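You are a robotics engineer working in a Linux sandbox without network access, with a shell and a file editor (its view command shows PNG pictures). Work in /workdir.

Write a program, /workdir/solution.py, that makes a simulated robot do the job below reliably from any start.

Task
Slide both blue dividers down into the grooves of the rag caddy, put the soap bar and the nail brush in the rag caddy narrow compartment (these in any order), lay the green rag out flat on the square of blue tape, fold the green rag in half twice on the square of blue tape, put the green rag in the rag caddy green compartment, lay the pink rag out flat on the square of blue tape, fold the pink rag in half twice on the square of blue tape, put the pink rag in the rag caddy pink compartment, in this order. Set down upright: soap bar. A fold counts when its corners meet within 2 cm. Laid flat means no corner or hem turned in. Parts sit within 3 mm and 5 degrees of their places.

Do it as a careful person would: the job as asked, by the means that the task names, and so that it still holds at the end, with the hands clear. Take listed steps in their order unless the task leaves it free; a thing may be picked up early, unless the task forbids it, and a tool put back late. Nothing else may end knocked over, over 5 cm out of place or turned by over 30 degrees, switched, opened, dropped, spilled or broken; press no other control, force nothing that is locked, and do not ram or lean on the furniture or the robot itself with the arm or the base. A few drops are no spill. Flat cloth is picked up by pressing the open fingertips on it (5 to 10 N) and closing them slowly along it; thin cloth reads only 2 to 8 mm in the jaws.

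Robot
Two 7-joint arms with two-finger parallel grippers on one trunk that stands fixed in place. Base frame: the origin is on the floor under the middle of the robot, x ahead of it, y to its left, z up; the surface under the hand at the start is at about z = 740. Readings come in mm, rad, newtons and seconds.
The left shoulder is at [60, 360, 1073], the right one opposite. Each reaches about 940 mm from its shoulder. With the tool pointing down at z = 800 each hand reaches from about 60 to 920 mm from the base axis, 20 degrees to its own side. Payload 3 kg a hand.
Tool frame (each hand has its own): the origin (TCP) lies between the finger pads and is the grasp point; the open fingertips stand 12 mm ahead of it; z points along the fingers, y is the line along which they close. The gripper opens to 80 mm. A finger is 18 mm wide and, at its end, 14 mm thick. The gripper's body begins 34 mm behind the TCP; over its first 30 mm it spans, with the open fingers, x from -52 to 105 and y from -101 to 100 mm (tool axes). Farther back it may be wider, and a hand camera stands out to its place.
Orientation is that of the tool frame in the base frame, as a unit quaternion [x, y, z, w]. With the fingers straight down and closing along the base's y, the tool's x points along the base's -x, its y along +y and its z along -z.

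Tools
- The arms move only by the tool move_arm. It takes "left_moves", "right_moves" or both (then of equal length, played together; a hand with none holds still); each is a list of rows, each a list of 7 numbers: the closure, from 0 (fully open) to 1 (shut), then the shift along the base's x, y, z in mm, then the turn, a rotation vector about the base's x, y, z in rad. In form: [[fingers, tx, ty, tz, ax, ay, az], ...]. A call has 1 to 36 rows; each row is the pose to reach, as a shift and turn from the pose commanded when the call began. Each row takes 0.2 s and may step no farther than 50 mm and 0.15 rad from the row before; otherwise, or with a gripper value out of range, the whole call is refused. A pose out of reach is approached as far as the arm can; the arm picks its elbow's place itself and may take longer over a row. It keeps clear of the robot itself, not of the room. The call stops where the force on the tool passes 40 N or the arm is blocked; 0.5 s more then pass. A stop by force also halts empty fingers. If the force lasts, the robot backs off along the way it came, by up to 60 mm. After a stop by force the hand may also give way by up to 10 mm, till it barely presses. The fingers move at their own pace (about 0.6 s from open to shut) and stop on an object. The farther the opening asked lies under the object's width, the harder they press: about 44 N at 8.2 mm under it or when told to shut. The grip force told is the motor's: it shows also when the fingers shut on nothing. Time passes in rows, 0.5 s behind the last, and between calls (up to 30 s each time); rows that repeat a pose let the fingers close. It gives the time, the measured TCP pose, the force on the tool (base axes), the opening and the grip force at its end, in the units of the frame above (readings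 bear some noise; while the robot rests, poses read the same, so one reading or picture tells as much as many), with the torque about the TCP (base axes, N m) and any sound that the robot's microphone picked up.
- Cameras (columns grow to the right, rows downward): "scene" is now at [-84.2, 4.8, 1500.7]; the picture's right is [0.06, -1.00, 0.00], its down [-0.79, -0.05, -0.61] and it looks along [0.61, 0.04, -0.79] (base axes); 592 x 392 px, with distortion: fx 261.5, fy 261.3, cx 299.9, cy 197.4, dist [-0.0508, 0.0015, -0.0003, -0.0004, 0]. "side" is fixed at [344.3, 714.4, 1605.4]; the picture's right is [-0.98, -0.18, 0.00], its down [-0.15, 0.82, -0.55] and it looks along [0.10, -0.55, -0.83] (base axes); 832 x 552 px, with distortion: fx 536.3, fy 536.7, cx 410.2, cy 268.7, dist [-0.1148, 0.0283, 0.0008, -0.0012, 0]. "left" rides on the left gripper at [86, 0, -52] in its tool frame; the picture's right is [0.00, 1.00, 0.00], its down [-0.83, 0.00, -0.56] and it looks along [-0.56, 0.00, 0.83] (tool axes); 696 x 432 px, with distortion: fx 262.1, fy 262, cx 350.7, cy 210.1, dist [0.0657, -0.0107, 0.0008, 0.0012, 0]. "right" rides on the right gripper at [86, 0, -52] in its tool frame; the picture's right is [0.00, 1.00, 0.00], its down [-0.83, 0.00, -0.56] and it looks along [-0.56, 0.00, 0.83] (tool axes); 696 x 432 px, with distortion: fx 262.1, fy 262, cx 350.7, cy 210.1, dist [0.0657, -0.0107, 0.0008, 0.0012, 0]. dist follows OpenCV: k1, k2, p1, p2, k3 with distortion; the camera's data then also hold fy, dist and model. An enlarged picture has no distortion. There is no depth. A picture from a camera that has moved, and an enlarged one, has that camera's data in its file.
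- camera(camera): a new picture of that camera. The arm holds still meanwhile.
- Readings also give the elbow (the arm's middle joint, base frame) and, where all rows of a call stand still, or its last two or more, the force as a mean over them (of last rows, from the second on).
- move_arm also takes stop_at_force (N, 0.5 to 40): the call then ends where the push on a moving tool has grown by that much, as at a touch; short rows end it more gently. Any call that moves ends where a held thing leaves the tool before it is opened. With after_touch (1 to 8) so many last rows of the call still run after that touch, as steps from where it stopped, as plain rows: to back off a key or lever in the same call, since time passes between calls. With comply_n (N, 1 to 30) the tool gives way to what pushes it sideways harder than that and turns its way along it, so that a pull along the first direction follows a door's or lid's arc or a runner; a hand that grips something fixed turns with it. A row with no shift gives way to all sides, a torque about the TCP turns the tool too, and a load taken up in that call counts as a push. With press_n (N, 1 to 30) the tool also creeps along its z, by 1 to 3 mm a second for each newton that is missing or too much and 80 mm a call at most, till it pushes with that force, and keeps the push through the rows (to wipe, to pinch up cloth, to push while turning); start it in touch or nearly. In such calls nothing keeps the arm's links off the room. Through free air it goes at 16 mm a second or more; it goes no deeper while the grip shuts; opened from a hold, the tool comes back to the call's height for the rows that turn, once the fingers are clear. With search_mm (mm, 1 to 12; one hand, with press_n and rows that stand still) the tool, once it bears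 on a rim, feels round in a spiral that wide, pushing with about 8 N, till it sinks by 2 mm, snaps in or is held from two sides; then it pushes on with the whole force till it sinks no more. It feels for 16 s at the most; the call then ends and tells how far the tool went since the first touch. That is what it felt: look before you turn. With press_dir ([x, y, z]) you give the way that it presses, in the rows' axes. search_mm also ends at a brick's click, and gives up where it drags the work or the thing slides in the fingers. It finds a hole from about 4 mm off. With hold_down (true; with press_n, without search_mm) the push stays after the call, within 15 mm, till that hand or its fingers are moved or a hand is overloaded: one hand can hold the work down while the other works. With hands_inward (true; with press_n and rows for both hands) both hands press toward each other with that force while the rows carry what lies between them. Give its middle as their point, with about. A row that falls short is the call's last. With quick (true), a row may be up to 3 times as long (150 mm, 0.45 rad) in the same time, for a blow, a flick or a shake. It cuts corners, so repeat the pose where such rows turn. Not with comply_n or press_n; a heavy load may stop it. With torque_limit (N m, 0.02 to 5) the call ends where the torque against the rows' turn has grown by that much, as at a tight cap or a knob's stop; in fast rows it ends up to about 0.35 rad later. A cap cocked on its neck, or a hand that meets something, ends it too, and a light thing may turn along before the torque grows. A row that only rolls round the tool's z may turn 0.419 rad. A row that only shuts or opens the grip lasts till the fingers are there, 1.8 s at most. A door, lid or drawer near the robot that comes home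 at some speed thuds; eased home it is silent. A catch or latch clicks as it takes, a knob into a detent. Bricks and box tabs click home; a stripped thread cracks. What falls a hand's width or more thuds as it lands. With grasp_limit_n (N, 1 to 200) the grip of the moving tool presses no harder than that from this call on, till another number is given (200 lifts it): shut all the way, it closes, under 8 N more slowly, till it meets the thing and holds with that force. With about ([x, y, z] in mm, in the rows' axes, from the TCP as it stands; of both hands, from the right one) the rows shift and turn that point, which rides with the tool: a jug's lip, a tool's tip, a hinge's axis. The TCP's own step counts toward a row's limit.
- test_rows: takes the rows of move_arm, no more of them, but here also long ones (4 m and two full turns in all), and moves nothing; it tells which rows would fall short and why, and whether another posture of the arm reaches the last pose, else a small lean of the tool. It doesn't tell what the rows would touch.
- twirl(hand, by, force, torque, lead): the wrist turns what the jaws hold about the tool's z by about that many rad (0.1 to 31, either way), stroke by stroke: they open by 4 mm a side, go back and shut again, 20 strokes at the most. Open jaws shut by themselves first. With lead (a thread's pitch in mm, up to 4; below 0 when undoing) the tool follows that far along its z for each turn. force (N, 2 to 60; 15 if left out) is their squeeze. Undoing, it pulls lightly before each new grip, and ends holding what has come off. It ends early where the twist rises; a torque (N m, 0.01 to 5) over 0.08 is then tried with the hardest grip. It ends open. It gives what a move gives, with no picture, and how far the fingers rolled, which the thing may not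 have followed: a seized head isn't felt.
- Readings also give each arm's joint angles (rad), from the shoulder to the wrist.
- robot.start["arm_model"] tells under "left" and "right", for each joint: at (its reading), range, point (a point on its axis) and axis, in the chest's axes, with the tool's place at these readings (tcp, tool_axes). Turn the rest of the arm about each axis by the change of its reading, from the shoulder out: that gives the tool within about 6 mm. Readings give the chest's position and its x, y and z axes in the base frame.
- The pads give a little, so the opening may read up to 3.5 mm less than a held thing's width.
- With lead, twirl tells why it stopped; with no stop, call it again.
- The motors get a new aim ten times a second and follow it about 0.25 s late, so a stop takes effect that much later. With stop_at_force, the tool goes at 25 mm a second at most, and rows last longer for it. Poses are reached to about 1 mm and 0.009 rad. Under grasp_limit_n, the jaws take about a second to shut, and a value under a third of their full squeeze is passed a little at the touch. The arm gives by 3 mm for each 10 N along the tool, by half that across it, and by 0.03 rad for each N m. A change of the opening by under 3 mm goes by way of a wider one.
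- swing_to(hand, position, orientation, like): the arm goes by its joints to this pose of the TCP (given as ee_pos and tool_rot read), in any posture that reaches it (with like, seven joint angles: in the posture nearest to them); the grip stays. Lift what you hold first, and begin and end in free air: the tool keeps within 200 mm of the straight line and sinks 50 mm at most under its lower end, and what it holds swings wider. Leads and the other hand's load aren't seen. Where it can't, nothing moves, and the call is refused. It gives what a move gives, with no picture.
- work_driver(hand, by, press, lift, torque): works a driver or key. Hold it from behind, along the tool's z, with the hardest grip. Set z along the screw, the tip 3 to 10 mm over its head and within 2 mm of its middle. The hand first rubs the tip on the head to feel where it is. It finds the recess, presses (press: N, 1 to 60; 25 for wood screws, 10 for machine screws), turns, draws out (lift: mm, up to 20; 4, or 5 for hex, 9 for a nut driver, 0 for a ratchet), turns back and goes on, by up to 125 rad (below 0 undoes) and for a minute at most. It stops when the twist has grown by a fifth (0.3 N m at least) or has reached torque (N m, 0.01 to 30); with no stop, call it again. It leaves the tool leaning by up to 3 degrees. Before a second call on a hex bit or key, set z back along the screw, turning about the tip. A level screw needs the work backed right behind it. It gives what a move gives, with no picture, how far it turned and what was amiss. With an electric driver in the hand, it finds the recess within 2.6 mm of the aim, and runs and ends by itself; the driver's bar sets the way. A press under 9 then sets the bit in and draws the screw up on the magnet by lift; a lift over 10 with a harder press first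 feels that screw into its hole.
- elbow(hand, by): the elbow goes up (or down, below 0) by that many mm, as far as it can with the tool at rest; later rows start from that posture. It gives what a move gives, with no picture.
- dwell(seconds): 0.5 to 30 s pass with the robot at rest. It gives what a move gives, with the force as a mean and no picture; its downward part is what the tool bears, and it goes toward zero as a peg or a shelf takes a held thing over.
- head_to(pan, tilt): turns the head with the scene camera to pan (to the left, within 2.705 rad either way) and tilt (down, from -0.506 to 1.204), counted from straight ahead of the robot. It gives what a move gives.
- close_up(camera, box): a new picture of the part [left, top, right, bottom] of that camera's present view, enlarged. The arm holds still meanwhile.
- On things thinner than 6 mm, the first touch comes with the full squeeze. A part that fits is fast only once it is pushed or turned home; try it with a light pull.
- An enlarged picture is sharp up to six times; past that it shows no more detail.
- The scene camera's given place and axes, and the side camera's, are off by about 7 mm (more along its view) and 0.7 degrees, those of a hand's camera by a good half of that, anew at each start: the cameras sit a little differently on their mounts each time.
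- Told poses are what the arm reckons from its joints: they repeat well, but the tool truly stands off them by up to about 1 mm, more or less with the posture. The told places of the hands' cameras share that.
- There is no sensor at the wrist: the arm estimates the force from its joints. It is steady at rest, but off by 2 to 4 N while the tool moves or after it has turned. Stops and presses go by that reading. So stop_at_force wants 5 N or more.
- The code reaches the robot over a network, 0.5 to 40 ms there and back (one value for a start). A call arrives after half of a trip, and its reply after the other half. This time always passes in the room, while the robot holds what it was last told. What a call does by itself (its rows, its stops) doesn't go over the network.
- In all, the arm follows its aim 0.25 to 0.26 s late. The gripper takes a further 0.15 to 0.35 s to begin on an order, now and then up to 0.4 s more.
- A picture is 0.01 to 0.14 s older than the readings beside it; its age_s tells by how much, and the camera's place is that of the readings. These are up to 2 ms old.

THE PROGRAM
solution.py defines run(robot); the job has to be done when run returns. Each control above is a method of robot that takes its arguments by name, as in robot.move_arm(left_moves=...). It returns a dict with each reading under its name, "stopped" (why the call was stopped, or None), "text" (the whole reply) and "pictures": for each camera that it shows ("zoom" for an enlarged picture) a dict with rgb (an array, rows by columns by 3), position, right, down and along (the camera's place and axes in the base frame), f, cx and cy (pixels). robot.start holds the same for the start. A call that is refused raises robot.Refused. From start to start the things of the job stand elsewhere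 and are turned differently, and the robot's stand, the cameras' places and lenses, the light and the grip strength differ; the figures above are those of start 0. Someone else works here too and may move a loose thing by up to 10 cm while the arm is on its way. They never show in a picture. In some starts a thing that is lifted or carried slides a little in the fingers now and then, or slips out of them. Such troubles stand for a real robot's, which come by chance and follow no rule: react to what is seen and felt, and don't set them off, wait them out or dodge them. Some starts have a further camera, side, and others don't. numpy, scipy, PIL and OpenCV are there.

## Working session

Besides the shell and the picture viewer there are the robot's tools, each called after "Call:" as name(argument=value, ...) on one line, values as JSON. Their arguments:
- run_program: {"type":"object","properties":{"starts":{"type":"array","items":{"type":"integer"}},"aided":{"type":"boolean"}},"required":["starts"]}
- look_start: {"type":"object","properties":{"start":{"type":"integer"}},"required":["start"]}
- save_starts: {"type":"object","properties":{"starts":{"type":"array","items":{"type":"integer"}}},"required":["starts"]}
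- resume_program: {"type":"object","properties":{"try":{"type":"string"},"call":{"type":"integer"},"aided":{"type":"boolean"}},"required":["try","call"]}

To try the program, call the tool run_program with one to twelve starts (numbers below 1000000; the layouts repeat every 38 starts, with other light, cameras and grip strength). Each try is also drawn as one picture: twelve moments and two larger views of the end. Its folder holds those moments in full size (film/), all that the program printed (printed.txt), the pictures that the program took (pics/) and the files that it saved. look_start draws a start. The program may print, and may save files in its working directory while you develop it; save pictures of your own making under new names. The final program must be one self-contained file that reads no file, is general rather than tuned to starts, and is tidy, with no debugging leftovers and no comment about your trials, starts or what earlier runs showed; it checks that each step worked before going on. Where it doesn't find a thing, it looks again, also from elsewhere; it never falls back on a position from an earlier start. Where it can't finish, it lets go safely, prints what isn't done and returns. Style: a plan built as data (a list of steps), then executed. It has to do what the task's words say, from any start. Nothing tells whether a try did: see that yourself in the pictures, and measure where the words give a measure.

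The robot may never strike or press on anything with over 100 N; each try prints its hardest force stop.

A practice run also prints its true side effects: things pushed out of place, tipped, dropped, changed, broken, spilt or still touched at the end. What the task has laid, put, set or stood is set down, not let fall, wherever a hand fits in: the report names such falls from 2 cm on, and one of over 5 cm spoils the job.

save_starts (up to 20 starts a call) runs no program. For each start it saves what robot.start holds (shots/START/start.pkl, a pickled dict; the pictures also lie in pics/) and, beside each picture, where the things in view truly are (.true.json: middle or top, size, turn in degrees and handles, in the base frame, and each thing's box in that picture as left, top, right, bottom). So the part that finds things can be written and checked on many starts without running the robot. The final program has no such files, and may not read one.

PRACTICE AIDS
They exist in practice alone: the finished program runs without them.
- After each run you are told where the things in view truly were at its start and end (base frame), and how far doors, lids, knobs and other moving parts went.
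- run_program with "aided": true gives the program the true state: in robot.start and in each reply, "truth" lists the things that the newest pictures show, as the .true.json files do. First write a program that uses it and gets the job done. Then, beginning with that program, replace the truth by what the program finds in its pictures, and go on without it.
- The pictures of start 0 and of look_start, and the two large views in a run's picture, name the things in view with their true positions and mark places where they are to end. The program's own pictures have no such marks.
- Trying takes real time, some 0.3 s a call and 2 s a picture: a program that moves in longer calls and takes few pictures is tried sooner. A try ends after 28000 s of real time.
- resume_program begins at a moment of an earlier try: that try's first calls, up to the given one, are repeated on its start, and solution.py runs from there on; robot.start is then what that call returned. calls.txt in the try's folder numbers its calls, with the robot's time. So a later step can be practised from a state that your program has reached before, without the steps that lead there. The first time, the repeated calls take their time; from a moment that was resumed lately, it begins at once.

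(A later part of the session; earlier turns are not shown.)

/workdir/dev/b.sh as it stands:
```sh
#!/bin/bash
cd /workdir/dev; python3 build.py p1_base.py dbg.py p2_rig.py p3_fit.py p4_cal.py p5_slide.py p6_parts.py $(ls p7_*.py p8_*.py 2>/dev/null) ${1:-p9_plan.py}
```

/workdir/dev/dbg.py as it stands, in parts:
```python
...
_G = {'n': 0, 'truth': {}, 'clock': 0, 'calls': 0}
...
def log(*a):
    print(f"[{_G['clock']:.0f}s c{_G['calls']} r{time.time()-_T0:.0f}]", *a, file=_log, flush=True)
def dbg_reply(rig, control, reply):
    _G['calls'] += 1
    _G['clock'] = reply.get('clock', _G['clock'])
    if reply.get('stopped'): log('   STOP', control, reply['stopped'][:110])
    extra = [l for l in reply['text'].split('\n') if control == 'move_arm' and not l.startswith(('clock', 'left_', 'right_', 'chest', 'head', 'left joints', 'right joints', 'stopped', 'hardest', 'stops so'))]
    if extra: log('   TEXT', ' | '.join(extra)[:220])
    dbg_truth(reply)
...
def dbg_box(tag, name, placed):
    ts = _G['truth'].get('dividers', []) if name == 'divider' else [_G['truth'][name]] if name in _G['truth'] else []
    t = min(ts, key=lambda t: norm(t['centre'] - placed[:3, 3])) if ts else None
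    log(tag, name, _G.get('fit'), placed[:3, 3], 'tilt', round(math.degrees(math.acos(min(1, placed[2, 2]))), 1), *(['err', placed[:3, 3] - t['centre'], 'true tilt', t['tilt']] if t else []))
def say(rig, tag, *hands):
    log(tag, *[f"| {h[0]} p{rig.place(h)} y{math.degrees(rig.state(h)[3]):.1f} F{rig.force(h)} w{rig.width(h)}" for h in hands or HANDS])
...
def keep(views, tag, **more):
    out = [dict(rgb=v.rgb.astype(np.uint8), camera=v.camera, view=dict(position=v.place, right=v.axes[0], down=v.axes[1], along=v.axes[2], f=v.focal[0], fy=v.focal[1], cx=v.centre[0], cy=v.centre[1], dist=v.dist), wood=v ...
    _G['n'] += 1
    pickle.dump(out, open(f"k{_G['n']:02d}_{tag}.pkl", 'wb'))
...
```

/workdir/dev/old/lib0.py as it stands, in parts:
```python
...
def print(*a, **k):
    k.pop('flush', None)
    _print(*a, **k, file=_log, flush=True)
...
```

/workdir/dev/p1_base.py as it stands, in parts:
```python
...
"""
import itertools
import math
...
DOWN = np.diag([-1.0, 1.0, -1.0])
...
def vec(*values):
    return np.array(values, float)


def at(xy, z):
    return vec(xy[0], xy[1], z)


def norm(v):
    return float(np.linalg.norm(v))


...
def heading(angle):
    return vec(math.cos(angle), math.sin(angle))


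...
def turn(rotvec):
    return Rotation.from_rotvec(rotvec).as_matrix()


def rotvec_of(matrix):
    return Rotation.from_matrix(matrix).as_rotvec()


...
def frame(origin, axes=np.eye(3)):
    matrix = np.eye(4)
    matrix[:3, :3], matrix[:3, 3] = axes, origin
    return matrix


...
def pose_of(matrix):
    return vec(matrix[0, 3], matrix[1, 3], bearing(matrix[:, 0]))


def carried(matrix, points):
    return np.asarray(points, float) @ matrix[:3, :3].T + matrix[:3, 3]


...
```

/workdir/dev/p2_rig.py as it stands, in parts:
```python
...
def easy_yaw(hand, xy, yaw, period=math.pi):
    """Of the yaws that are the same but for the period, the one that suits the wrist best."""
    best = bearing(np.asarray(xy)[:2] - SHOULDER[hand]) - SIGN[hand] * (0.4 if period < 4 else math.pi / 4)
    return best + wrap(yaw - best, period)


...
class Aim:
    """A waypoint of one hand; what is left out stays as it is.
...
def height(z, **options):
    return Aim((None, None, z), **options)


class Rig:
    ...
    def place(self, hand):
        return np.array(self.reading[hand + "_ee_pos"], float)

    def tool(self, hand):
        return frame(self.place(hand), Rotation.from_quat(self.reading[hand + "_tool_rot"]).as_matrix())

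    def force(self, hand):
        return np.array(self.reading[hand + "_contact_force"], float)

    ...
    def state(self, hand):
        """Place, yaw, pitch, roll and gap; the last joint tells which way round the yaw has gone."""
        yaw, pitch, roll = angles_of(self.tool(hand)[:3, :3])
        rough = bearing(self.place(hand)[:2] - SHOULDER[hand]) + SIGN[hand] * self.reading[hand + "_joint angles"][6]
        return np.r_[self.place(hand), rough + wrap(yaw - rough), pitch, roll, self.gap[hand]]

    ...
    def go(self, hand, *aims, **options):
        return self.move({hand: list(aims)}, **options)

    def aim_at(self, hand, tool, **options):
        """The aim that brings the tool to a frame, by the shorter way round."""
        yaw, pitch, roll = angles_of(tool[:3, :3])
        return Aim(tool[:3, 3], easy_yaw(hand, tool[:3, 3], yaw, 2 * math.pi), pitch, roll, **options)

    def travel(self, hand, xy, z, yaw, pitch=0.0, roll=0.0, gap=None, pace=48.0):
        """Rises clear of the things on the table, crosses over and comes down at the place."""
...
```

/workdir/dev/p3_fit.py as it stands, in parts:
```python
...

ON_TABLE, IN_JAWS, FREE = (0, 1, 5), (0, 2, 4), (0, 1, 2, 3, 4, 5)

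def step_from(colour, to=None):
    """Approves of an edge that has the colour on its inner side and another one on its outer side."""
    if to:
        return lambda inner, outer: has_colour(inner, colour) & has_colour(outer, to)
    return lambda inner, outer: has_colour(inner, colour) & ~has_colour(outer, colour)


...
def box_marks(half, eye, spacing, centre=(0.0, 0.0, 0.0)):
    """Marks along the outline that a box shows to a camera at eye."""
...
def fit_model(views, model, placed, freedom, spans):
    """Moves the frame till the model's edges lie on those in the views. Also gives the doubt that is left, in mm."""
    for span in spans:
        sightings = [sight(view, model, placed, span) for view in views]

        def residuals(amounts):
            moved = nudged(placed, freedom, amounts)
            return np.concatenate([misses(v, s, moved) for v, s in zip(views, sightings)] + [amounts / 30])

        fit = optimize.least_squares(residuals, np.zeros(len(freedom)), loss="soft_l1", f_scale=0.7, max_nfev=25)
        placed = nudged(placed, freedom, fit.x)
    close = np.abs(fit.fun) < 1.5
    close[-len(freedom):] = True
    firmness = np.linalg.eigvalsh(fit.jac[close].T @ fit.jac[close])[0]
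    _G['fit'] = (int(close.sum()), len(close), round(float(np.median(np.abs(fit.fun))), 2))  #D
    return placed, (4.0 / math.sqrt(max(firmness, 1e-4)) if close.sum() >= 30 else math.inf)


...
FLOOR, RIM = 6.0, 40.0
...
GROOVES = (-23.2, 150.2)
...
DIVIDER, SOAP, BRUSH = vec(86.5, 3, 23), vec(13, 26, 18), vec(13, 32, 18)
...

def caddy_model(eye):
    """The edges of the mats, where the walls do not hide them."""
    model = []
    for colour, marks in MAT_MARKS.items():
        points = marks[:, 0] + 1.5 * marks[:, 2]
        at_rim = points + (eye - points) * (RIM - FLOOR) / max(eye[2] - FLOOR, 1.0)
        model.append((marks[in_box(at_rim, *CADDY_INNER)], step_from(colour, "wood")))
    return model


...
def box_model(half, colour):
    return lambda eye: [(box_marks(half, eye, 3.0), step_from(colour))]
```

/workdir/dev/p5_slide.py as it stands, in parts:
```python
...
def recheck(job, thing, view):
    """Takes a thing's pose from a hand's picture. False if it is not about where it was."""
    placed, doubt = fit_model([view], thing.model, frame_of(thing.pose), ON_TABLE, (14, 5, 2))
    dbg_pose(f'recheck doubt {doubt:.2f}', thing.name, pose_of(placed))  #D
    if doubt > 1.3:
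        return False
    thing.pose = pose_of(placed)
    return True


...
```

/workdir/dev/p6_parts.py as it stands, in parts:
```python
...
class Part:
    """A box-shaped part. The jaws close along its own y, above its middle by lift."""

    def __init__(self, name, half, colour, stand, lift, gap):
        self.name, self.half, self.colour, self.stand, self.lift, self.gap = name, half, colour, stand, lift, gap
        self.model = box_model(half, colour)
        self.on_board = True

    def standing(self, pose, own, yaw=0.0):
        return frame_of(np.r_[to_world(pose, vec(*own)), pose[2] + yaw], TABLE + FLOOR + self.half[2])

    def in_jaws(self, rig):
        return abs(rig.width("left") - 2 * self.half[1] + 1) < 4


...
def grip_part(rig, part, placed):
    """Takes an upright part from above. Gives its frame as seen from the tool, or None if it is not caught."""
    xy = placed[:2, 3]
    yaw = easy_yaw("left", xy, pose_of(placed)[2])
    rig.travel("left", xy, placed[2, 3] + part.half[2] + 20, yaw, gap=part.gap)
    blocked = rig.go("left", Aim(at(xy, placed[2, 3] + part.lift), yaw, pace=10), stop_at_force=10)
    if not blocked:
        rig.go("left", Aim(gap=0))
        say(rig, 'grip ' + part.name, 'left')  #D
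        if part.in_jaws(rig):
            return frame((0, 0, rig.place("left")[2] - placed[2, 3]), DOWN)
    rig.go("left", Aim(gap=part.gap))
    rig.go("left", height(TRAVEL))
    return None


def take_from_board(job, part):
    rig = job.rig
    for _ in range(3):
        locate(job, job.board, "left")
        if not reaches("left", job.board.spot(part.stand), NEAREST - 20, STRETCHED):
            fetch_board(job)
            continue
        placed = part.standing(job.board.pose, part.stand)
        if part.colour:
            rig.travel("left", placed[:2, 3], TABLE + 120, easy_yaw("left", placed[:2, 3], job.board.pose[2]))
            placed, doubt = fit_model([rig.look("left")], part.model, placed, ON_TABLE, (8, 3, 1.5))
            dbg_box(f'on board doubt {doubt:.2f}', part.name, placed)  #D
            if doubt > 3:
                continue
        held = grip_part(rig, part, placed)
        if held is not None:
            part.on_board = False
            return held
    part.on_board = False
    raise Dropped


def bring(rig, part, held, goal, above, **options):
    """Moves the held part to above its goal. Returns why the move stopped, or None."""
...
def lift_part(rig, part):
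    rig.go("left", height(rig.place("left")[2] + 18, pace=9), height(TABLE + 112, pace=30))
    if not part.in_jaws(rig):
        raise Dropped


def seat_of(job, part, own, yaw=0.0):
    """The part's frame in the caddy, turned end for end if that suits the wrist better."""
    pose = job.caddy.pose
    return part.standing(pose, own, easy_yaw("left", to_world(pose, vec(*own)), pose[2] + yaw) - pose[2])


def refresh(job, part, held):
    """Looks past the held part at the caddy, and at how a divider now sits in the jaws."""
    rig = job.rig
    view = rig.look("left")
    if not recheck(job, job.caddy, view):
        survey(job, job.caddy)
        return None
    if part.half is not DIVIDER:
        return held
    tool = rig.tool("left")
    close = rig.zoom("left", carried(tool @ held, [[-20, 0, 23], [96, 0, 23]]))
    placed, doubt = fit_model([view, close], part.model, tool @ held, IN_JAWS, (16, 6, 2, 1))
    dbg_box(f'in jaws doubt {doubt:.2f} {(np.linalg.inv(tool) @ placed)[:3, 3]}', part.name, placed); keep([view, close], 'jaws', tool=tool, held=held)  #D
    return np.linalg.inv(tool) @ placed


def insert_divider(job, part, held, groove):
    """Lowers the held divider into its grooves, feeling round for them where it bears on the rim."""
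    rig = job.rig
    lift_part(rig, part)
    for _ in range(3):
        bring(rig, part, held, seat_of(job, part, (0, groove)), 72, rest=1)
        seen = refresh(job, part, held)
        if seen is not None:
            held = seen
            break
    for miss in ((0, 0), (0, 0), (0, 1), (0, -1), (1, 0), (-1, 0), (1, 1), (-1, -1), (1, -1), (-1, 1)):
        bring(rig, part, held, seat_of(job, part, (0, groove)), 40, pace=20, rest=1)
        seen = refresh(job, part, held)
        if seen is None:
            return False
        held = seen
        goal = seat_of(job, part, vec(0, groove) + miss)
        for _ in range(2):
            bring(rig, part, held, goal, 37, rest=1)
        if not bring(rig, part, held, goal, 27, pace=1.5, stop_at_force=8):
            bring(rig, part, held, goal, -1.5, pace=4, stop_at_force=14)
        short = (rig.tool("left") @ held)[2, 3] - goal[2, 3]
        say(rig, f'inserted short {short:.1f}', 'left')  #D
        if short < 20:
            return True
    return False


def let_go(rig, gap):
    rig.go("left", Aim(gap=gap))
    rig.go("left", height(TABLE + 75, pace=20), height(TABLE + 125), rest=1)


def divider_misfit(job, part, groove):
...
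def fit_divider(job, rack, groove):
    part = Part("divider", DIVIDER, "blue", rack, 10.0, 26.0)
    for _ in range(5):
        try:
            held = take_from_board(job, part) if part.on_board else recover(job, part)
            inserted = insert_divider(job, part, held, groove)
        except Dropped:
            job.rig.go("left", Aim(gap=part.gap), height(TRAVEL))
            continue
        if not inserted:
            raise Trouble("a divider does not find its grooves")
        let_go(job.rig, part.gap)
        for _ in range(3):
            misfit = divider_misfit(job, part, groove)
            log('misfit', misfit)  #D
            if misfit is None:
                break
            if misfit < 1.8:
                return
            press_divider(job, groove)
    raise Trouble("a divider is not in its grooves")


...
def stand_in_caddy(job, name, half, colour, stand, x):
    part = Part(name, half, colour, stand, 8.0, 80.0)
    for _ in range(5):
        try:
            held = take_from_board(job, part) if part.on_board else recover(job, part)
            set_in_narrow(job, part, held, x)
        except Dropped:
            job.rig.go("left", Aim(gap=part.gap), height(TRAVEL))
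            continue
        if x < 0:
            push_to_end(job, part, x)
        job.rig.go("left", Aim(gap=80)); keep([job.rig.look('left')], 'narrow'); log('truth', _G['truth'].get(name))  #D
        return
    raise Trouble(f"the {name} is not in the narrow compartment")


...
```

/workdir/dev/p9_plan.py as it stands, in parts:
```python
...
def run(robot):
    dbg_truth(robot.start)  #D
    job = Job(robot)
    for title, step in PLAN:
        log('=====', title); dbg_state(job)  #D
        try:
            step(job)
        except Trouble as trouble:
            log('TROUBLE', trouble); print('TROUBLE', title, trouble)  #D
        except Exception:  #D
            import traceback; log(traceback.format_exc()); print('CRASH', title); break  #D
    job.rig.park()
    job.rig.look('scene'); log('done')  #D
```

```bash
cd /workdir/dev; python3 - <<'E'
s=open('p3_fit.py').read()
s=s.replace("ON_TABLE, IN_JAWS, FREE = (0, 1, 5), (0, 2, 4), (0, 1, 2, 3, 4, 5)","ON_TABLE, IN_JAWS, FREE = (0, 1, 5), (0, 1, 2, 4, 5), (0, 1, 2, 3, 4, 5)")
s=s.replace("""    firmness = np.linalg.eigvalsh(fit.jac[close].T @ fit.jac[close])[0]
""","""    radius = max((np.linalg.norm(s[:, :3], axis=1).max() for s in sightings if len(s)), default=1.0)
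    slopes = fit.jac[close] * np.where(np.array(freedom) < 3, 1.0, 100 / radius)
    firmness = np.linalg.eigvalsh(slopes.T @ slopes)[0]
""")
open('p3_fit.py','w').write(s)
s=open('p5_slide.py').read()
s=s.replace("if doubt > 1.3:","if doubt > 2.5:")
open('p5_slide.py','w').write(s)
s=open('p6_parts.py').read()
s=s.replace('''    """A box-shaped part. The jaws close along its own y, above its middle by lift."""

    def __init__(self, name, half, colour, stand, lift, gap):
        self.name, self.half, self.colour, self.stand, self.lift, self.gap = name, half, colour, stand, lift, gap
''','''    """A box-shaped part. The jaws close along its own y at the own place grip, from an opening of gap."""

    def __init__(self, name, half, colour, stand, grip, gap):
        self.name, self.half, self.colour, self.stand, self.grip, self.gap = name, half, colour, stand, grip, gap
''')
s=s.replace('''    xy = placed[:2, 3]
    yaw = easy_yaw("left", xy, pose_of(placed)[2])
    rig.travel("left", xy, placed[2, 3] + part.half[2] + 20, yaw, gap=part.gap)
    blocked = rig.go("left", Aim(at(xy, placed[2, 3] + part.lift), yaw, pace=10), stop_at_force=10)
''','''    yaw = easy_yaw("left", placed[:2, 3], pose_of(placed)[2])
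    spot = carried(frame(placed[:3, 3], turn([0, 0, yaw])), part.grip)
    rig.travel("left", spot, placed[2, 3] + part.half[2] + 20, yaw, gap=part.gap)
    blocked = rig.go("left", Aim(spot, yaw, pace=10), stop_at_force=10)
''')
s=s.replace('''            return frame((0, 0, rig.place("left")[2] - placed[2, 3]), DOWN)''','''            return frame((part.grip[0], 0, rig.place("left")[2] - placed[2, 3]), DOWN)''')
a=s.index("    tool = rig.tool(\"left\")\n    close = rig.zoom"); b=s.index("def let_go")
s=s[:a]+'''    tool = rig.tool("left")
    placed, doubt = fit_model([view], box_model(DIVIDER - (0, 0.15, 0.5), "blue"), tool @ held, IN_JAWS, (14, 6, 2, 1))
    seen = np.linalg.inv(tool) @ placed
    dbg_box(f'in jaws doubt {doubt:.2f} {seen[:3, 3]} {np.degrees(rotvec_of(DOWN @ seen[:3, :3]))}', part.name, placed); keep([view], 'jaws', tool=tool, held=held)  #D
    return seen if doubt < 12 else held


def feel_for_grooves(rig):
    """Rubs the divider on the rim in a small spiral, with a little twist, so that its ends drop into the grooves."""
    x, y, z, yaw = rig.state("left")[:4]
    spiral = [Aim(at((x, y) + k / 13 * heading(0.9 * k), z), yaw + 0.008 * math.sin(0.55 * k)) for k in range(3, 30)]
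    rig.go("left", *spiral, Aim((x, y, z), yaw), rest=3)


def insert_divider(job, part, held, groove):
    """Lowers the held divider into its grooves, feeling round for them where it bears on the rim."""
    rig = job.rig
    lift_part(rig, part)
    for above in (72, 42, 42, 42, 42, 42):
        bring(rig, part, held, seat_of(job, part, (0, groove)), above, rest=1)
        seen = refresh(job, part, held)
        if seen is None or above > 42:
            held = held if seen is None else seen
            continue
        held, goal = seen, seat_of(job, part, (0, groove))
        for _ in range(2):
            bring(rig, part, held, goal, RIM - FLOOR + 2.5, rest=3)
        free = rig.force("left")[2]
        say(rig, 'over rim', 'left')  #D
        bring(rig, part, held, goal, RIM - FLOOR - 2.5, pace=1.5, rest=3)
        say(rig, 'on rim', 'left')  #D
        if rig.force("left")[2] > free + 1.5:
            feel_for_grooves(rig)
            say(rig, 'felt', 'left')  #D
        here = rig.place("left")[2]
        if not rig.go("left", height(here - 6, pace=1.0), stop_at_force=6):
            rig.go("left", height(here - RIM + FLOOR, pace=4), stop_at_force=12)
        short = (rig.tool("left") @ held)[2, 3] - goal[2, 3]
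        say(rig, f'inserted short {short:.1f}', 'left')  #D
        if short < 15:
            return True
        rig.go("left", height(here + 10, pace=5))
    return False


'''+s[b:]
s=s.replace('Part("divider", DIVIDER, "blue", rack, 10.0, 26.0)','Part("divider", DIVIDER, "blue", rack, vec(-16, 0, 10), 26.0)')
s=s.replace('Part(name, half, colour, stand, 8.0, 80.0)','Part(name, half, colour, stand, vec(0, 0, 8), 80.0)')
s=s.replace("            if doubt > 3:\n                continue","            if doubt > 5:\n                continue")
open('p6_parts.py','w').write(s)
s=open('p9_plan.py').read()
s=s.replace("log('TROUBLE', trouble); print('TROUBLE', title, trouble)  #D","log('TROUBLE', trouble); print('TROUBLE', title, trouble); break  #D")
open('p9_plan.py','w').write(s)
s=open('dbg.py').read()
s=s.replace("log('   STOP', control, reply['stopped'][:110])","log('   STOP', reply['stopped'][8:75])")
s=s.replace('''f"[{_G['clock']:.0f}s c{_G['calls']} r{time.time()-_T0:.0f}]"''','''f"{_G['clock']:.0f}s c{_G['calls']}"''')
open('dbg.py','w').write(s)
E
./b.sh
```

```text
1301 lines
```

Call:
run_program(starts=[0], aided=true)

```text
start 0: the program ran to its end; ended at 193 s after 132 calls; force stops 0; side effects: rag brush is still touched; picture: runs/031_start0/film.png
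truly, at the start (base frame, mm): rag caddy middle [506.0, 347.0, 760.0], turned 117.0 degrees; divider middle [553.0, 33.0, 769.0], turned 16.0 degrees; divider middle [541.0, 76.0, 769.0], turned 16.0 degrees; soap bar middle [676.0, 90.0, 764.0], turned 106.0 degrees; rag caddy narrow compartment top [351.0, 269.0, 746.0], turned 117.0 degrees; nail brush middle [737.0, 107.0, 764.0], turned 106.0 degrees; green rag middle [355.0, -306.0, 757.0], its own corners [[285.0, -381.0, 741.0], [346.0, -305.0, 741.0], [380.0, -184.0, 741.0], [313.0, -342.0, 742.0]], 26% lying open; square of blue tape top [440.0, -40.0, 740.0], turned -90.0 degrees; rag caddy green compartment top [604.0, 395.0, 746.0], turned 117.0 degrees; pink rag middle [601.0, -301.0, 761.0], its own corners [[634.0, -337.0, 746.0], [663.0, -238.0, 766.0], [635.0, -250.0, 762.0], [533.0, -394.0, 741.0]], 29% lying open; rag caddy pink compartment top [449.0, 318.0, 746.0], turned 117.0 degrees; divider board middle [610.0, 72.0, 750.0], turned 16.0 degrees
truly, at the end (base frame, mm): rag caddy middle [586.0, 390.0, 760.0], turned 117.0 degrees; divider middle [606.0, 400.0, 769.0], turned -63.0 degrees; divider middle [453.0, 321.0, 769.0], turned -63.0 degrees; soap bar middle [675.0, 90.0, 764.0], turned 105.0 degrees; rag caddy narrow compartment top [432.0, 311.0, 746.0], turned 117.0 degrees; nail brush middle [560.0, 300.0, 1122.0], turned 90.0 degrees; green rag middle [355.0, -306.0, 757.0], its own corners [[285.0, -381.0, 741.0], [346.0, -305.0, 741.0], [380.0, -184.0, 741.0], [313.0, -342.0, 742.0]], 26% lying open; square of blue tape top [440.0, -40.0, 740.0], turned -90.0 degrees; rag caddy green compartment top [683.0, 440.0, 746.0], turned 117.0 degrees; pink rag middle [601.0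, -301.0, 761.0], its own corners [[634.0, -337.0, 746.0], [663.0, -238.0, 766.0], [635.0, -250.0, 762.0], [533.0, -394.0, 741.0]], 29% lying open; rag caddy pink compartment top [529.0, 361.0, 746.0], turned 117.0 degrees
TROUBLE put the nail brush in the nail brush does not go into the narrow compartment
```

```bash
cd /workdir/runs/031_start0; sed -n '/first divider/,$p' log.txt | grep -v "recheck" | cut -c1-200
```

```text
49s c34 ===== slide the first divider into its grooves
56s c38 on board doubt 2.05 divider (137, 137, 0.19) [551.9  33.6 769. ] tilt 0.0 err [-1.1  0.6  0. ] true tilt 0
60s c41 grip divider | l p[535.8  29.5 779.4] y15.5 F[ 0.8 -0.5  1.2] w5.4
64s c44 in jaws doubt 2.70 [-17.2  -0.6  11.3] [0.  0.7 0.1] divider (125, 126, 0.44) [604.6 397.1 840.4] tilt 0.9 err [-1.4  0.1 -0.6] true tilt 0
66s c46 in jaws doubt 2.78 [-17.3  -0.9  11.4] [-0.   0.5 -0. ] divider (123, 125, 0.36) [604.7 398.5 810.5] tilt 0.6 err [-1.3  0.5 -0.5] true tilt 1
68s c48 over rim | l p[597.8 414.5 817. ] y-63.0 F[ 1.8 -0.9  1.5] w5.4
70s c49 on rim | l p[597.7 414.8 811.1] y-62.9 F[ 1.1 -1.8  3.2] w5.4
77s c50 felt | l p[597.6 415.2 811.1] y-62.8 F[1.6 0.8 2.2] w5.4
79s c51    STOP in row 6 (left hand): the force on the tool changed by as much as w
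79s c51 inserted short 29.4 | l p[597.4 415.4 809.6] y-62.9 F[ 0.5 -0.4 -1.7] w5.4
81s c54 in jaws doubt 2.87 [-17.3  -1.   10.8] [-0.   0.1 -0.1] divider (119, 122, 0.3) [605.3 399.3 811.3] tilt 0.2 err [-0.7  0.3 -0.7] true tilt 1
84s c56 over rim | l p[597.1 414.9 816.3] y-62.8 F[ 0.2 -1.6 -1.8] w5.4
86s c57 on rim | l p[597.9 415.8 811.8] y-62.8 F[-0.9 -1.5  0.9] w5.4
92s c58 felt | l p[597.9 415.9 811. ] y-62.8 F[-0.7 -2.1  0. ] w5.4
94s c59    STOP in row 5 (left hand): the force on the tool changed by as much as w
94s c59 inserted short 29.9 | l p[597.9 416.6 809.5] y-62.7 F[ 1.3  1.2 -0.2] w5.4
96s c62 in jaws doubt 2.88 [-17.2  -0.6  10.9] [-0.   0.1 -0. ] divider (120, 122, 0.34) [604.8 400.2 810.5] tilt 0.2 err [-1.2  0.2 -0.5] true tilt 0
99s c64 over rim | l p[598.3 416.4 816.1] y-62.8 F[-0.3  2.7 -0.9] w5.4
101s c65 on rim | l p[598.4 416.6 811.5] y-62.8 F[-0.1  1.7 -0.3] w5.4
105s c67 inserted short -0.4 | l p[597.9 415.9 779.5] y-62.5 F[-0.4 -1.   3.3] w5.4
110s c71 seated doubt 0.90 divider (64, 64, 0.11) [605.4 400.6 768.5] tilt 0.1 err [-0.6  0.6 -0.5] true tilt 0
110s c71 misfit -0.3331779905986473
110s c71 ===== slide the second divider into its grooves
116s c75 on board doubt 2.06 divider (139, 139, 0.17) [539.6  76.3 769. ] tilt 0.0 err [-1.4  0.3  0. ] true tilt 0
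120s c78 grip divider | l p[524.8  71.7 778.3] y15.9 F[ 0.6 -1.  -0.1] w5.4
125s c81 in jaws doubt 2.69 [-17.1  -0.7  10.3] [-0.   0.3  0.1] divider (120, 122, 0.41) [450.6 320.1 840.4] tilt 0.2 err [-1.4  0.1 -0.6] true tilt 1
126s c83 in jaws doubt 2.60 [-16.8  -0.8  10.6] [-0.   0.3  0.1] divider (121, 122, 0.36) [451.6 320.8 810.1] tilt 0.4 err [-1.4 -0.2 -0.9] true tilt 0
129s c85 over rim | l p[444.3 337.2 816.1] y-62.9 F[ 2.6 -2.3  0.8] w5.4
131s c86 on rim | l p[444.4 336.4 811. ] y-62.4 F[ 3.8 -2.4 -0.2] w5.4
133s c87    STOP in row 6 (left hand): the force on the tool changed by as much as w
133s c87 inserted short 29.1 | l p[444.3 336.3 808.5] y-62.4 F[-0.3  2.5  1.4] w5.4
136s c90 in jaws doubt 2.58 [-16.5  -0.8  10.2] [-0.   0.3  0.1] divider (118, 120, 0.34) [451.2 322.3 811.8] tilt 0.3 err [-0.8  0.3 -1.2] true tilt 0
139s c92 over rim | l p[444.2 336.5 815. ] y-62.8 F[-1.3  0.1 -0.3] w5.4
140s c93 on rim | l p[444.1 336.5 811.1] y-62.9 F[-1.1  0.7  1.1] w5.4
144s c95 inserted short -0.8 | l p[444.4 336.2 778.5] y-62.8 F[ 1.4 -0.9  2.2] w5.4
148s c99 seated doubt 0.99 divider (64, 64, 0.15) [451.3 321.5 767.7] tilt 0.1 err [-1.7  0.5 -1.3] true tilt 0
148s c99 misfit -1.100837343920835
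148s c99 ===== put the nail brush in
158s c104 grip nail brush | l p[737.2 108.1 772.2] y15.4 F[-0.1  0.1  0.3] w63.4
166s c111 survey score 0.68 doubt 1.20 rag caddy (141, 154, 0.13) [-2.8  0.3  0.4] [-1.4  0.3 -1. ]
172s c116 survey score 0.68 doubt 1.23 rag caddy (140, 153, 0.15) [-2.8  0.3  0.4] [-1.4  0.3 -1. ]
178s c121 survey score 0.68 doubt 1.24 rag caddy (140, 153, 0.16) [-2.7  0.3  0.4] [-1.4  0.3 -1. ]
185s c126 survey score 0.68 doubt 1.23 rag caddy (138, 153, 0.15) [-2.7  0.3  0.4] [-1.4  0.3 -1. ]
191s c131 survey score 0.68 doubt 1.24 rag caddy (139, 153, 0.17) [-2.7  0.3  0.4] [-1.4  0.3 -1. ]
191s c131 TROUBLE the nail brush does not go into the narrow compartment
191s c132 done
```

```bash
cd /workdir/runs/031_start0; grep recheck log.txt | tail -14 | cut -c1-120; ls pics | tail -22 | tr '\n' ' '; grep -n "" calls.txt | sed -n '50,53p' | cut -c1-400
```

```text
81s c54 recheck doubt 1.00 rag caddy (149, 149, 0.13) [-2.4  0.3  0.2]
96s c62 recheck doubt 1.05 rag caddy (151, 152, 0.15) [-1.2  0.1  0.2]
110s c71 recheck doubt 0.53 rag caddy (217, 217, 0.29) [-1.3 -0.   0.2]
112s c73 recheck doubt 1.11 divider board (147, 161, 0.19) [-0.2  0.4  0.4]
125s c81 recheck doubt 1.18 rag caddy (123, 123, 0.36) [-1.  -0.4  0.3]
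126s c83 recheck doubt 1.49 rag caddy (96, 96, 0.24) [-1.2  0.   0.3]
136s c90 recheck doubt 1.47 rag caddy (97, 97, 0.23) [-1.3  0.4  0.3]
148s c99 recheck doubt 0.57 rag caddy (199, 199, 0.1) [-1.2  0.2  0.2]
151s c101 recheck doubt 0.83 divider board (159, 167, 0.15) [-0.1  0.7  0.4]
162s c107 recheck doubt 2.75 rag caddy (40, 40, 0.06) [-0.7  0.3  0.2]
170s c113 recheck doubt inf rag caddy (10, 10, 0.07) [-10.2   2.7  -1.8]
176s c118 recheck doubt 7.42 rag caddy (47, 47, 0.78) [2.  2.1 0. ]
182s c123 recheck doubt 3.51 rag caddy (33, 33, 0.06) [-2.4  1.6 -0.4]
189s c128 recheck doubt 20.68 rag caddy (38, 38, 0.07) [-0.3 -0.7  0.6]
140_zoom.json 140_zoom.png 143_left.json 143_left.png 145_zoom.json 145_zoom.png 146_zoom.json 146_zoom.png 148_left.json 148_left.png 151_zoom.json 151_zoom.png 152_zoom.json 152_zoom.png 154_left.json 154_left.png 156_zoom.json 156_zoom.png 157_zoom.json 157_zoom.png 158_scene.json 158_scene.png 50:50 77.0 s move_arm
51:51 78.7 s move_arm
52:52 79.8 s move_arm
53:53 80.8 s move_arm
```

```bash
cd /workdir/runs/031_start0; ls pics/*_left.png | tr '\n' ' '; python3 - <<'E'
import cv2,glob,numpy as np
fs=sorted(glob.glob('pics/*_left.png'))
a=cv2.imread(fs[-5]); b=cv2.imread(fs[-8]); c=cv2.imread(fs[6]); d=cv2.imread(fs[7])
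cv2.imwrite('/tmp/m.png',np.vstack([np.hstack([a,b]),np.hstack([c,d])]))
E
```

```text
pics/000_left.png pics/002_left.png pics/005_left.png pics/009_left.png pics/019_left.png pics/030_left.png pics/032_left.png pics/034_left.png pics/037_left.png pics/039_left.png pics/042_left.png pics/044_left.png pics/047_left.png pics/054_left.png pics/056_left.png pics/066_left.png pics/076_left.png pics/087_left.png pics/090_left.png pics/092_left.png pics/099_left.png pics/102_left.png pics/110_left.png pics/121_left.png pics/123_left.png pics/130_left.png pics/137_left.png pics/143_left.png pics/148_left.png pics/154_left.png 
```

View /tmp/m.png

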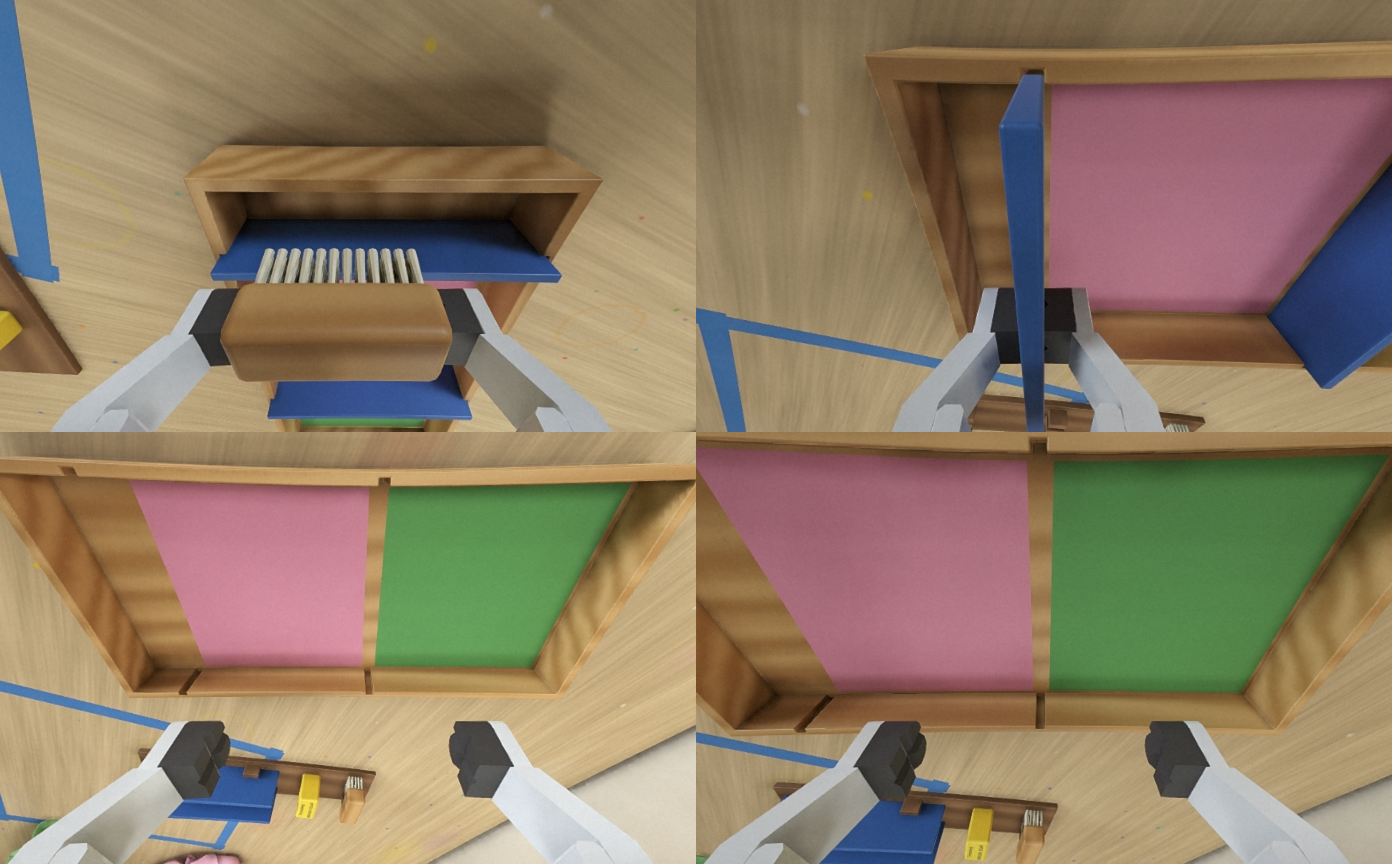

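```bash
cd /workdir/dev; python3 - <<'E'
s=open('p3_fit.py').read()
s=s.replace('''def caddy_model(eye):
    """The edges of the mats, where the walls do not hide them."""
    model = []
''','''def caddy_model(eye, grooves=()):
    """The edges of the mats, where the walls do not hide them, and of the dividers that stand in grooves."""
    model = []
    for y in grooves:
        marks = box_marks(DIVIDER, eye, 2.5, vec(0, y, FLOOR + DIVIDER[2]))
        model.append((marks[marks[:, 0, 2] > RIM + 2], step_from("blue")))
''')
open('p3_fit.py','w').write(s)
s=open('p6_parts.py').read()
a=s.index("def feel_for_grooves"); b=s.index("def let_go")
s=s[:a]+'''def thread_divider(rig, held, goal):
    """Dips one end into its groove and swings the other one in, each with a sweep across the rim to find it."""
    corner = DIVIDER * (-1, 0, -1)

    def aim(along, across, depth, tilt, twist, rows):
        pivot = frame(corner + (along, across, RIM - FLOOR - depth), turn([0, -tilt, twist]))
        return rig.aim_at("left", goal @ pivot @ frame(-corner) @ np.linalg.inv(held), rows=rows)

    for _ in range(2):
        rig.go("left", aim(1.5, 0, -2.5, 0.06, 0, 2), rest=1)
    rig.go("left", aim(1.5, 0, 4.5, 0.06, 0, 3), aim(1.5, 1.8, 4.5, 0.06, 0, 2), aim(1.5, -1.8, 4.5, 0.06, 0, 4),
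           aim(1.5, 0, 4.5, 0.06, 0, 2), aim(-1, 0, 5, 0.06, 0, 3), aim(-1, 0, 6, 0.012, 0, 4),
           aim(-1, 0, 6, 0.012, 0.014, 3), aim(-1, 0, 6, 0.012, -0.014, 6), aim(-0.5, 0, 5, 0, 0, 3))


def insert_divider(job, part, held, groove):
    """Lowers the held divider into its grooves. False if it keeps bearing on the rim."""
    rig = job.rig
    lift_part(rig, part)
    for above in (72, 44, 44, 44, 44, 44):
        bring(rig, part, held, seat_of(job, part, (0, groove)), above, rest=1)
        seen = refresh(job, part, held)
        if seen is None or above > 44:
            held = held if seen is None else seen
            continue
        held, goal = seen, seat_of(job, part, (0, groove))
        thread_divider(rig, held, goal)
        say(rig, 'threaded', 'left')  #D
        here = rig.place("left")[2]
        if not rig.go("left", height(here - 6, pace=1.5), stop_at_force=6):
            rig.go("left", height(here - RIM + FLOOR + 3, pace=4), stop_at_force=12)
        short = (rig.tool("left") @ held)[2, 3] - goal[2, 3]
        say(rig, f'inserted short {short:.1f}', 'left')  #D
        if short < 15:
            return True
        rig.go("left", height(here + 12, pace=5))
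    return False


'''+s[b:]
s=s.replace('''            if misfit < 1.8:
                return
''','''            if misfit < 1.8:
                job.caddy.model = functools.partial(caddy_model, grooves=GROOVES[:GROOVES.index(groove) + 1])
                return
''')
open('p6_parts.py','w').write(s)
s=open('p1_base.py').read()
s=s.replace("import itertools","import functools\nimport itertools")
open('p1_base.py','w').write(s)
E
./b.sh
```

```text
1307 lines
```

Call:
run_program(starts=[0,4], aided=true)

```text
start 0: the program ran to its end; ended at 272 s after 152 calls; force stops 0; side effects: none; picture: runs/032_start0/film.png
truly, at the start (base frame, mm): rag caddy middle [506.0, 347.0, 760.0], turned 117.0 degrees; divider middle [553.0, 33.0, 769.0], turned 16.0 degrees; divider middle [541.0, 76.0, 769.0], turned 16.0 degrees; soap bar middle [676.0, 90.0, 764.0], turned 106.0 degrees; rag caddy narrow compartment top [351.0, 269.0, 746.0], turned 117.0 degrees; nail brush middle [737.0, 107.0, 764.0], turned 106.0 degrees; green rag middle [355.0, -306.0, 757.0], its own corners [[285.0, -381.0, 741.0], [346.0, -305.0, 741.0], [380.0, -184.0, 741.0], [313.0, -342.0, 742.0]], 26% lying open; square of blue tape top [440.0, -40.0, 740.0], turned -90.0 degrees; rag caddy green compartment top [604.0, 395.0, 746.0], turned 117.0 degrees; pink rag middle [601.0, -301.0, 761.0], its own corners [[634.0, -337.0, 746.0], [663.0, -238.0, 766.0], [635.0, -250.0, 762.0], [533.0, -394.0, 741.0]], 29% lying open; rag caddy pink compartment top [449.0, 318.0, 746.0], turned 117.0 degrees; divider board middle [610.0, 72.0, 750.0], turned 16.0 degrees
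truly, at the end (base frame, mm): rag caddy middle [507.0, 347.0, 760.0], turned 117.0 degrees; divider middle [527.0, 357.0, 769.0], turned -63.0 degrees; divider middle [373.0, 278.0, 769.0], turned -63.0 degrees; soap bar middle [336.0, 297.0, 764.0], turned 117.0 degrees; rag caddy narrow compartment top [352.0, 268.0, 746.0], turned 117.0 degrees; nail brush middle [374.0, 223.0, 764.0], turned 116.0 degrees; green rag middle [355.0, -306.0, 757.0], its own corners [[285.0, -381.0, 741.0], [346.0, -305.0, 741.0], [380.0, -184.0, 741.0], [313.0, -342.0, 742.0]], 26% lying open; square of blue tape top [440.0, -40.0, 740.0], turned -90.0 degrees; rag caddy green compartment top [604.0, 397.0, 746.0], turned 117.0 degrees; pink rag middle [601.0, -301.0, 761.0], its own corners [[634.0, -337.0, 746.0], [663.0, -238.0, 766.0], [635.0, -250.0, 762.0], [533.0, -394.0, 741.0]], 29% lying open; rag caddy pink compartment top [449.0, 318.0, 746.0], turned 117.0 degrees

start 4: the program ran to its end; ended at 223 s after 123 calls; force stops 0; side effects: none; picture: runs/032_start4/film.png
truly, at the start (base frame, mm): rag caddy middle [596.0, 117.0, 760.0], turned 175.0 degrees; divider middle [883.0, -159.0, 769.0], turned 112.0 degrees; divider middle [842.0, -175.0, 769.0], turned 112.0 degrees; soap bar middle [813.0, -43.0, 764.0], turned -158.0 degrees; rag caddy narrow compartment top [581.0, -56.0, 746.0], turned 175.0 degrees; nail brush middle [790.0, 16.0, 764.0], turned -158.0 degrees; green rag middle [478.0, -372.0, 758.0], its own corners [[406.0, -459.0, 741.0], [445.0, -388.0, 741.0], [485.0, -248.0, 741.0], [468.0, -427.0, 747.0]], 28% lying open; square of blue tape top [540.0, -90.0, 740.0], turned -90.0 degrees; rag caddy green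 compartment top [606.0, 226.0, 746.0], turned 175.0 degrees; pink rag middle [676.0, -397.0, 759.0], its own corners [[706.0, -436.0, 741.0], [707.0, -299.0, 748.0], [643.0, -296.0, 741.0], [620.0, -527.0, 741.0]], 37% lying open; rag caddy pink compartment top [590.0, 53.0, 746.0], turned 175.0 degrees
truly, at the end (base frame, mm): rag caddy middle [607.0, 377.0, 760.0], turned 174.0 degrees; divider middle [610.0, 398.0, 786.0], turned 174.0 degrees; divider middle [625.0, -114.0, 769.0], turned 112.0 degrees; soap bar middle [595.0, 17.0, 764.0], turned -158.0 degrees; rag caddy narrow compartment top [590.0, 204.0, 746.0], turned 174.0 degrees; nail brush middle [571.0, 77.0, 764.0], turned -158.0 degrees; green rag middle [478.0, -372.0, 758.0], its own corners [[406.0, -459.0, 741.0], [445.0, -388.0, 741.0], [485.0, -248.0, 741.0], [468.0, -427.0, 747.0]], 28% lying open; square of blue tape top [540.0, -90.0, 740.0], turned -90.0 degrees; rag caddy green compartment top [617.0, 485.0, 746.0], turned 174.0 degrees; pink rag middle [676.0, -397.0, 759.0], its own corners [[706.0, -436.0, 741.0], [707.0, -299.0, 748.0], [643.0, -296.0, 741.0], [620.0, -527.0, 741.0]], 37% lying open; rag caddy pink compartment top [600.0, 313.0, 746.0], turned 174.0 degrees
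TROUBLE slide the first divider into its grooves the divider is lost
```

```bash
cd /workdir/runs/; for d in 032_start0 032_start4; do echo $d; grep -v -E "recheck|in jaws|=====|on board|calib" $d/log.txt | cut -c1-170; done
```

```text
032_start0
12s c13 survey score 0.92 doubt 0.65 rag caddy (285, 307, 0.13) [-2.3 -0.5 -0.2] [-6.4 -1.7 -1. ]
12s c14 survey score 0.77 doubt 0.97 divider board (188, 197, 0.13) [-4.5 -0.3 -0.2] [-10.4  -1.7   0. ]
12s c14 plan rag caddy [503.7 346.5   2. ] (array([583.7, 386.5,   2. ]), ('left', ((86.5, 20), 1.5707963267948966, 39.0, 38, 7), np.float64(0.4678717038039981)))
24s c19 slide grip | l p[447.6 413.3 779.1] y26.9 F[-0.8 -0.7  0.8] w6.8
29s c20 slid | l p[526.9 455.  779.3] y26.9 F[-2.4 -0.9 -0.6] w6.8
47s c34 learnt rag caddy (231, 231, 0.12) [-1.8 -0.5 -0.2]
58s c41 grip divider | l p[537.3  29.6 779.2] y15.5 F[ 1.9 -1.  -0.6] w5.4
72s c49 threaded | l p[597.8 413.6 808.1] y-63.8 F[ 2.4 -1.4  0.4] w5.4
75s c51 inserted short -0.6 | l p[598.1 413.5 779.2] y-63.8 F[-2.4  0.1  5.6] w5.4
80s c55 seated doubt 1.09 divider (63, 63, 0.09) [604.9 399.  768.2] tilt 0.5 err [-0.1 -0.  -0.8] true tilt 0
80s c55 misfit 0.015426830047121975
91s c62 grip divider | l p[525.5  71.7 778.6] y15.6 F[-1.9  0.   0.6] w5.4
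105s c70 threaded | l p[443.1 335.7 808.1] y-63.3 F[ 1.  -1.3  0.8] w5.4
108s c72 inserted short -1.3 | l p[443.5 335.7 778.5] y-63.3 F[-2.5 -2.1  8.6] w5.4
113s c76 seated doubt 1.04 divider (63, 63, 0.16) [449.6 320.8 767.7] tilt 0.1 err [-1.4 -0.2 -1.3] true tilt 0
113s c76 misfit -1.1728108073911374
122s c81 grip nail brush | l p[736.8 108.6 771.7] y15.6 F[-1.7  1.   2.7] w63.4
131s c86    STOP in row 15 (left hand): the force on the tool changed by as much as 
131s c86 set short 0.0 | l p[439.7 290.8 771.7] y26.9 F[ 1.3  0.  -0.2] w63.4
145s c95 truth {'name': 'nail brush', 'centre': [453.0, 265.0, 764.0], 'size': [64.0, 26.0, 36.0], 'yaw': 116.0, 'tilt': 0, 'foot_top_z': [746.0, 782.0]}
157s c102 grip soap bar | l p[676.   90.5 771.8] y15.1 F[-0.3  1.   1.3] w51.5
166s c107    STOP in row 15 (left hand): the force on the tool changed by as much as 
166s c107 set short 0.0 | l p[415.  341.3 771.8] y26.7 F[0.3 0.6 1.7] w51.5
170s c111 truth {'name': 'soap bar', 'centre': [415.0, 340.0, 764.0], 'size': [52.0, 26.0, 36.0], 'yaw': 117.0, 'tilt': 0, 'foot_top_z': [746.0, 782.0]}
170s c111 plan divider board [609.1  72.3   0.3] (array([849.1,  32.3,   1.1]), ('right', ((-115.0, 0), 0.0, 22.0, 80, 66), np.float64(0.2726216601925659)))
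189s c118 slide grip | r p[498.6  41.  762.1] y15.7 F[-0.8 -0.1  0.6] w66.6
203s c120 slid | r p[792.2 -67.1 762.5] y60.4 F[-0.6 -1.4  0.9] w66.6
211s c127 survey score 0.94 doubt 0.88 divider board (207, 209, 0.54) [-1.1  1.9  0.5] [-4.4  2.3  0. ]
211s c128 survey score 0.69 doubt 0.58 rag caddy (320, 329, 0.16) [-3.6 -0.3 -0.1] [-1.4  1.3 -1. ]
211s c128 plan divider board [847.9  34.9   1.1] (array([609.8,  72.3,   0.3]), ('right', ((-115.0, 0), 0.0, 22.0, 80, 66), np.float64(1.0560484406330735)))
225s c133 slide grip | r p[790.6 -64.8 762.1] y60.4 F[-1.  -0.5 -1.3] w66.6
238s c135 slid | r p[498.9  41.6 761.8] y15.7 F[-0.4 -1.6  1.9] w66.6
244s c139 plan rag caddy [582.4 388.7   2. ] (array([504.5, 346.2,   2. ]), ('left', ((86.5, 20), 1.5707963267948966, 39.0, 38, 7), np.float64(0.4695968709882866)))
258s c145 slide grip | l p[527.3 456.6 778.6] y26.6 F[-0.2  0.6  0.2] w6.8
263s c146 slid | l p[447.9 414.4 779.2] y27.0 F[ 1.5  1.  -0.6] w6.8
272s c152 done
032_start4
13s c13 survey score 0.81 doubt 1.16 rag caddy (206, 209, 0.1) [ 3.1 -0.8 -0.1] [-5.5 -1.5  1. ]
13s c14 survey score 0.78 doubt 1.07 divider board (127, 133, 0.35) [ 0.7  0.6 -0.6] [-7.5  2.5  8. ]
13s c14 plan rag caddy [599.1 116.2   3.1] (array([599.1, 376.2,   3.1]), ('left', ((86.5, 20), 1.5707963267948966, 39.0, 38, 7), np.float64(-1.659398609932953)))
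26s c19 slide grip | l p[511.1 103.8 779.2] y-94.9 F[-1.9 -0.1  1.5] w6.8
37s c20 slid | l p[511.  364.  779.5] y-95.4 F[-0.9 -2.9  0.7] w6.8
43s c24 plan divider board [ 838.7 -106.4    1.9] (array([618.7, -46.4,   1.9]), ('right', ((-15.0, 0), 0.0, 22.0, 80, 66), np.float64(1.9449000239936467)))
57s c30 slide grip | r p[ 844.8 -120.8  764.6] y111.7 F[ 1.2 -2.5  4.3] w67.3
66s c31 slid | r p[625.1 -61.1 764.8] y111.6 F[ 0.9 -1.1  2.9] w67.3
92s c46 learnt rag caddy (225, 225, 0.12) [ 1.3 -0.8 -0.4]
105s c53 grip divider | l p[664.5 -93.3 778.7] y-67.8 F[-0.8 -2.3 -0.8] w5.7
120s c61 threaded | l p[597.8 398.5 807.7] y-6.0 F[-5.3 -1.   0.8] w5.7
123s c63    STOP in row 3 (left hand): the force on the tool changed by as much as w
123s c63 inserted short 19.7 | l p[597.9 398.8 797.1] y-5.7 F[ 0.9 -1.   0.9] w5.7
134s c69 threaded | l p[601.7 398.5 806.1] y-5.7 F[-2.4 -1.3  2. ] w5.7
137s c71    STOP in row 4 (left hand): the force on the tool changed by as much as w
137s c71 inserted short 20.3 | l p[602.1 399.1 796.2] y-5.5 F[-2.2  0.6  2. ] w5.7
148s c77 threaded | l p[604.2 398.5 809.1] y-5.9 F[-2.2  1.1  2.1] w5.7
151s c79    STOP in row 5 (left hand): the force on the tool changed by as much as w
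151s c79 inserted short 12.0 | l p[604.8 398.6 793.3] y-6.0 F[ 1.8  0.6 -0.5] w5.7
155s c83 seated doubt 1.36 divider (49, 54, 0.07) [609.8 399.1 785.6] tilt 12.3 err [-1.2  1.1 -0.4] true tilt 12
155s c83 misfit 34.89315985257193
160s c85    STOP in row 6 (left hand): the force on the tool changed by as much as w
164s c88    STOP in row 2 (left hand): the force on the tool changed by as much as w
169s c91    STOP in row 8 (left hand): the force on the tool changed by as much as w
173s c94 seated doubt 1.27 divider (55, 55, 0.07) [609.6 399.1 785.8] tilt 12.3 err [-1.4  1.1 -0.2] true tilt 12
173s c94 misfit 35.13441793131363
179s c96    STOP in row 6 (left hand): the force on the tool changed by as much as w
182s c99    STOP in row 2 (left hand): the force on the tool changed by as much as w
187s c102    STOP in row 8 (left hand): the force on the tool changed by as much as w
192s c105 seated doubt 1.32 divider (55, 55, 0.06) [609.9 399.3 786.1] tilt 12.4 err [-0.1  1.3  0.1] true tilt 12
192s c105 misfit 35.561829798514495
197s c107    STOP in row 6 (left hand): the force on the tool changed by as much as w
201s c110    STOP in row 3 (left hand): the force on the tool changed by as much as w
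206s c113    STOP in row 7 (left hand): the force on the tool changed by as much as w
218s c121 LOST divider [{'name': 'divider', 'centre': [610.0, 398.0, 786.0], 'size': [173.0, 6.0, 46.0], 'yaw': 174.0, 'tilt': 12, 'foot_top_z': [746.0, 826.0]}, {'name':
218s c121 TROUBLE the divider is lost
223s c123 done
```

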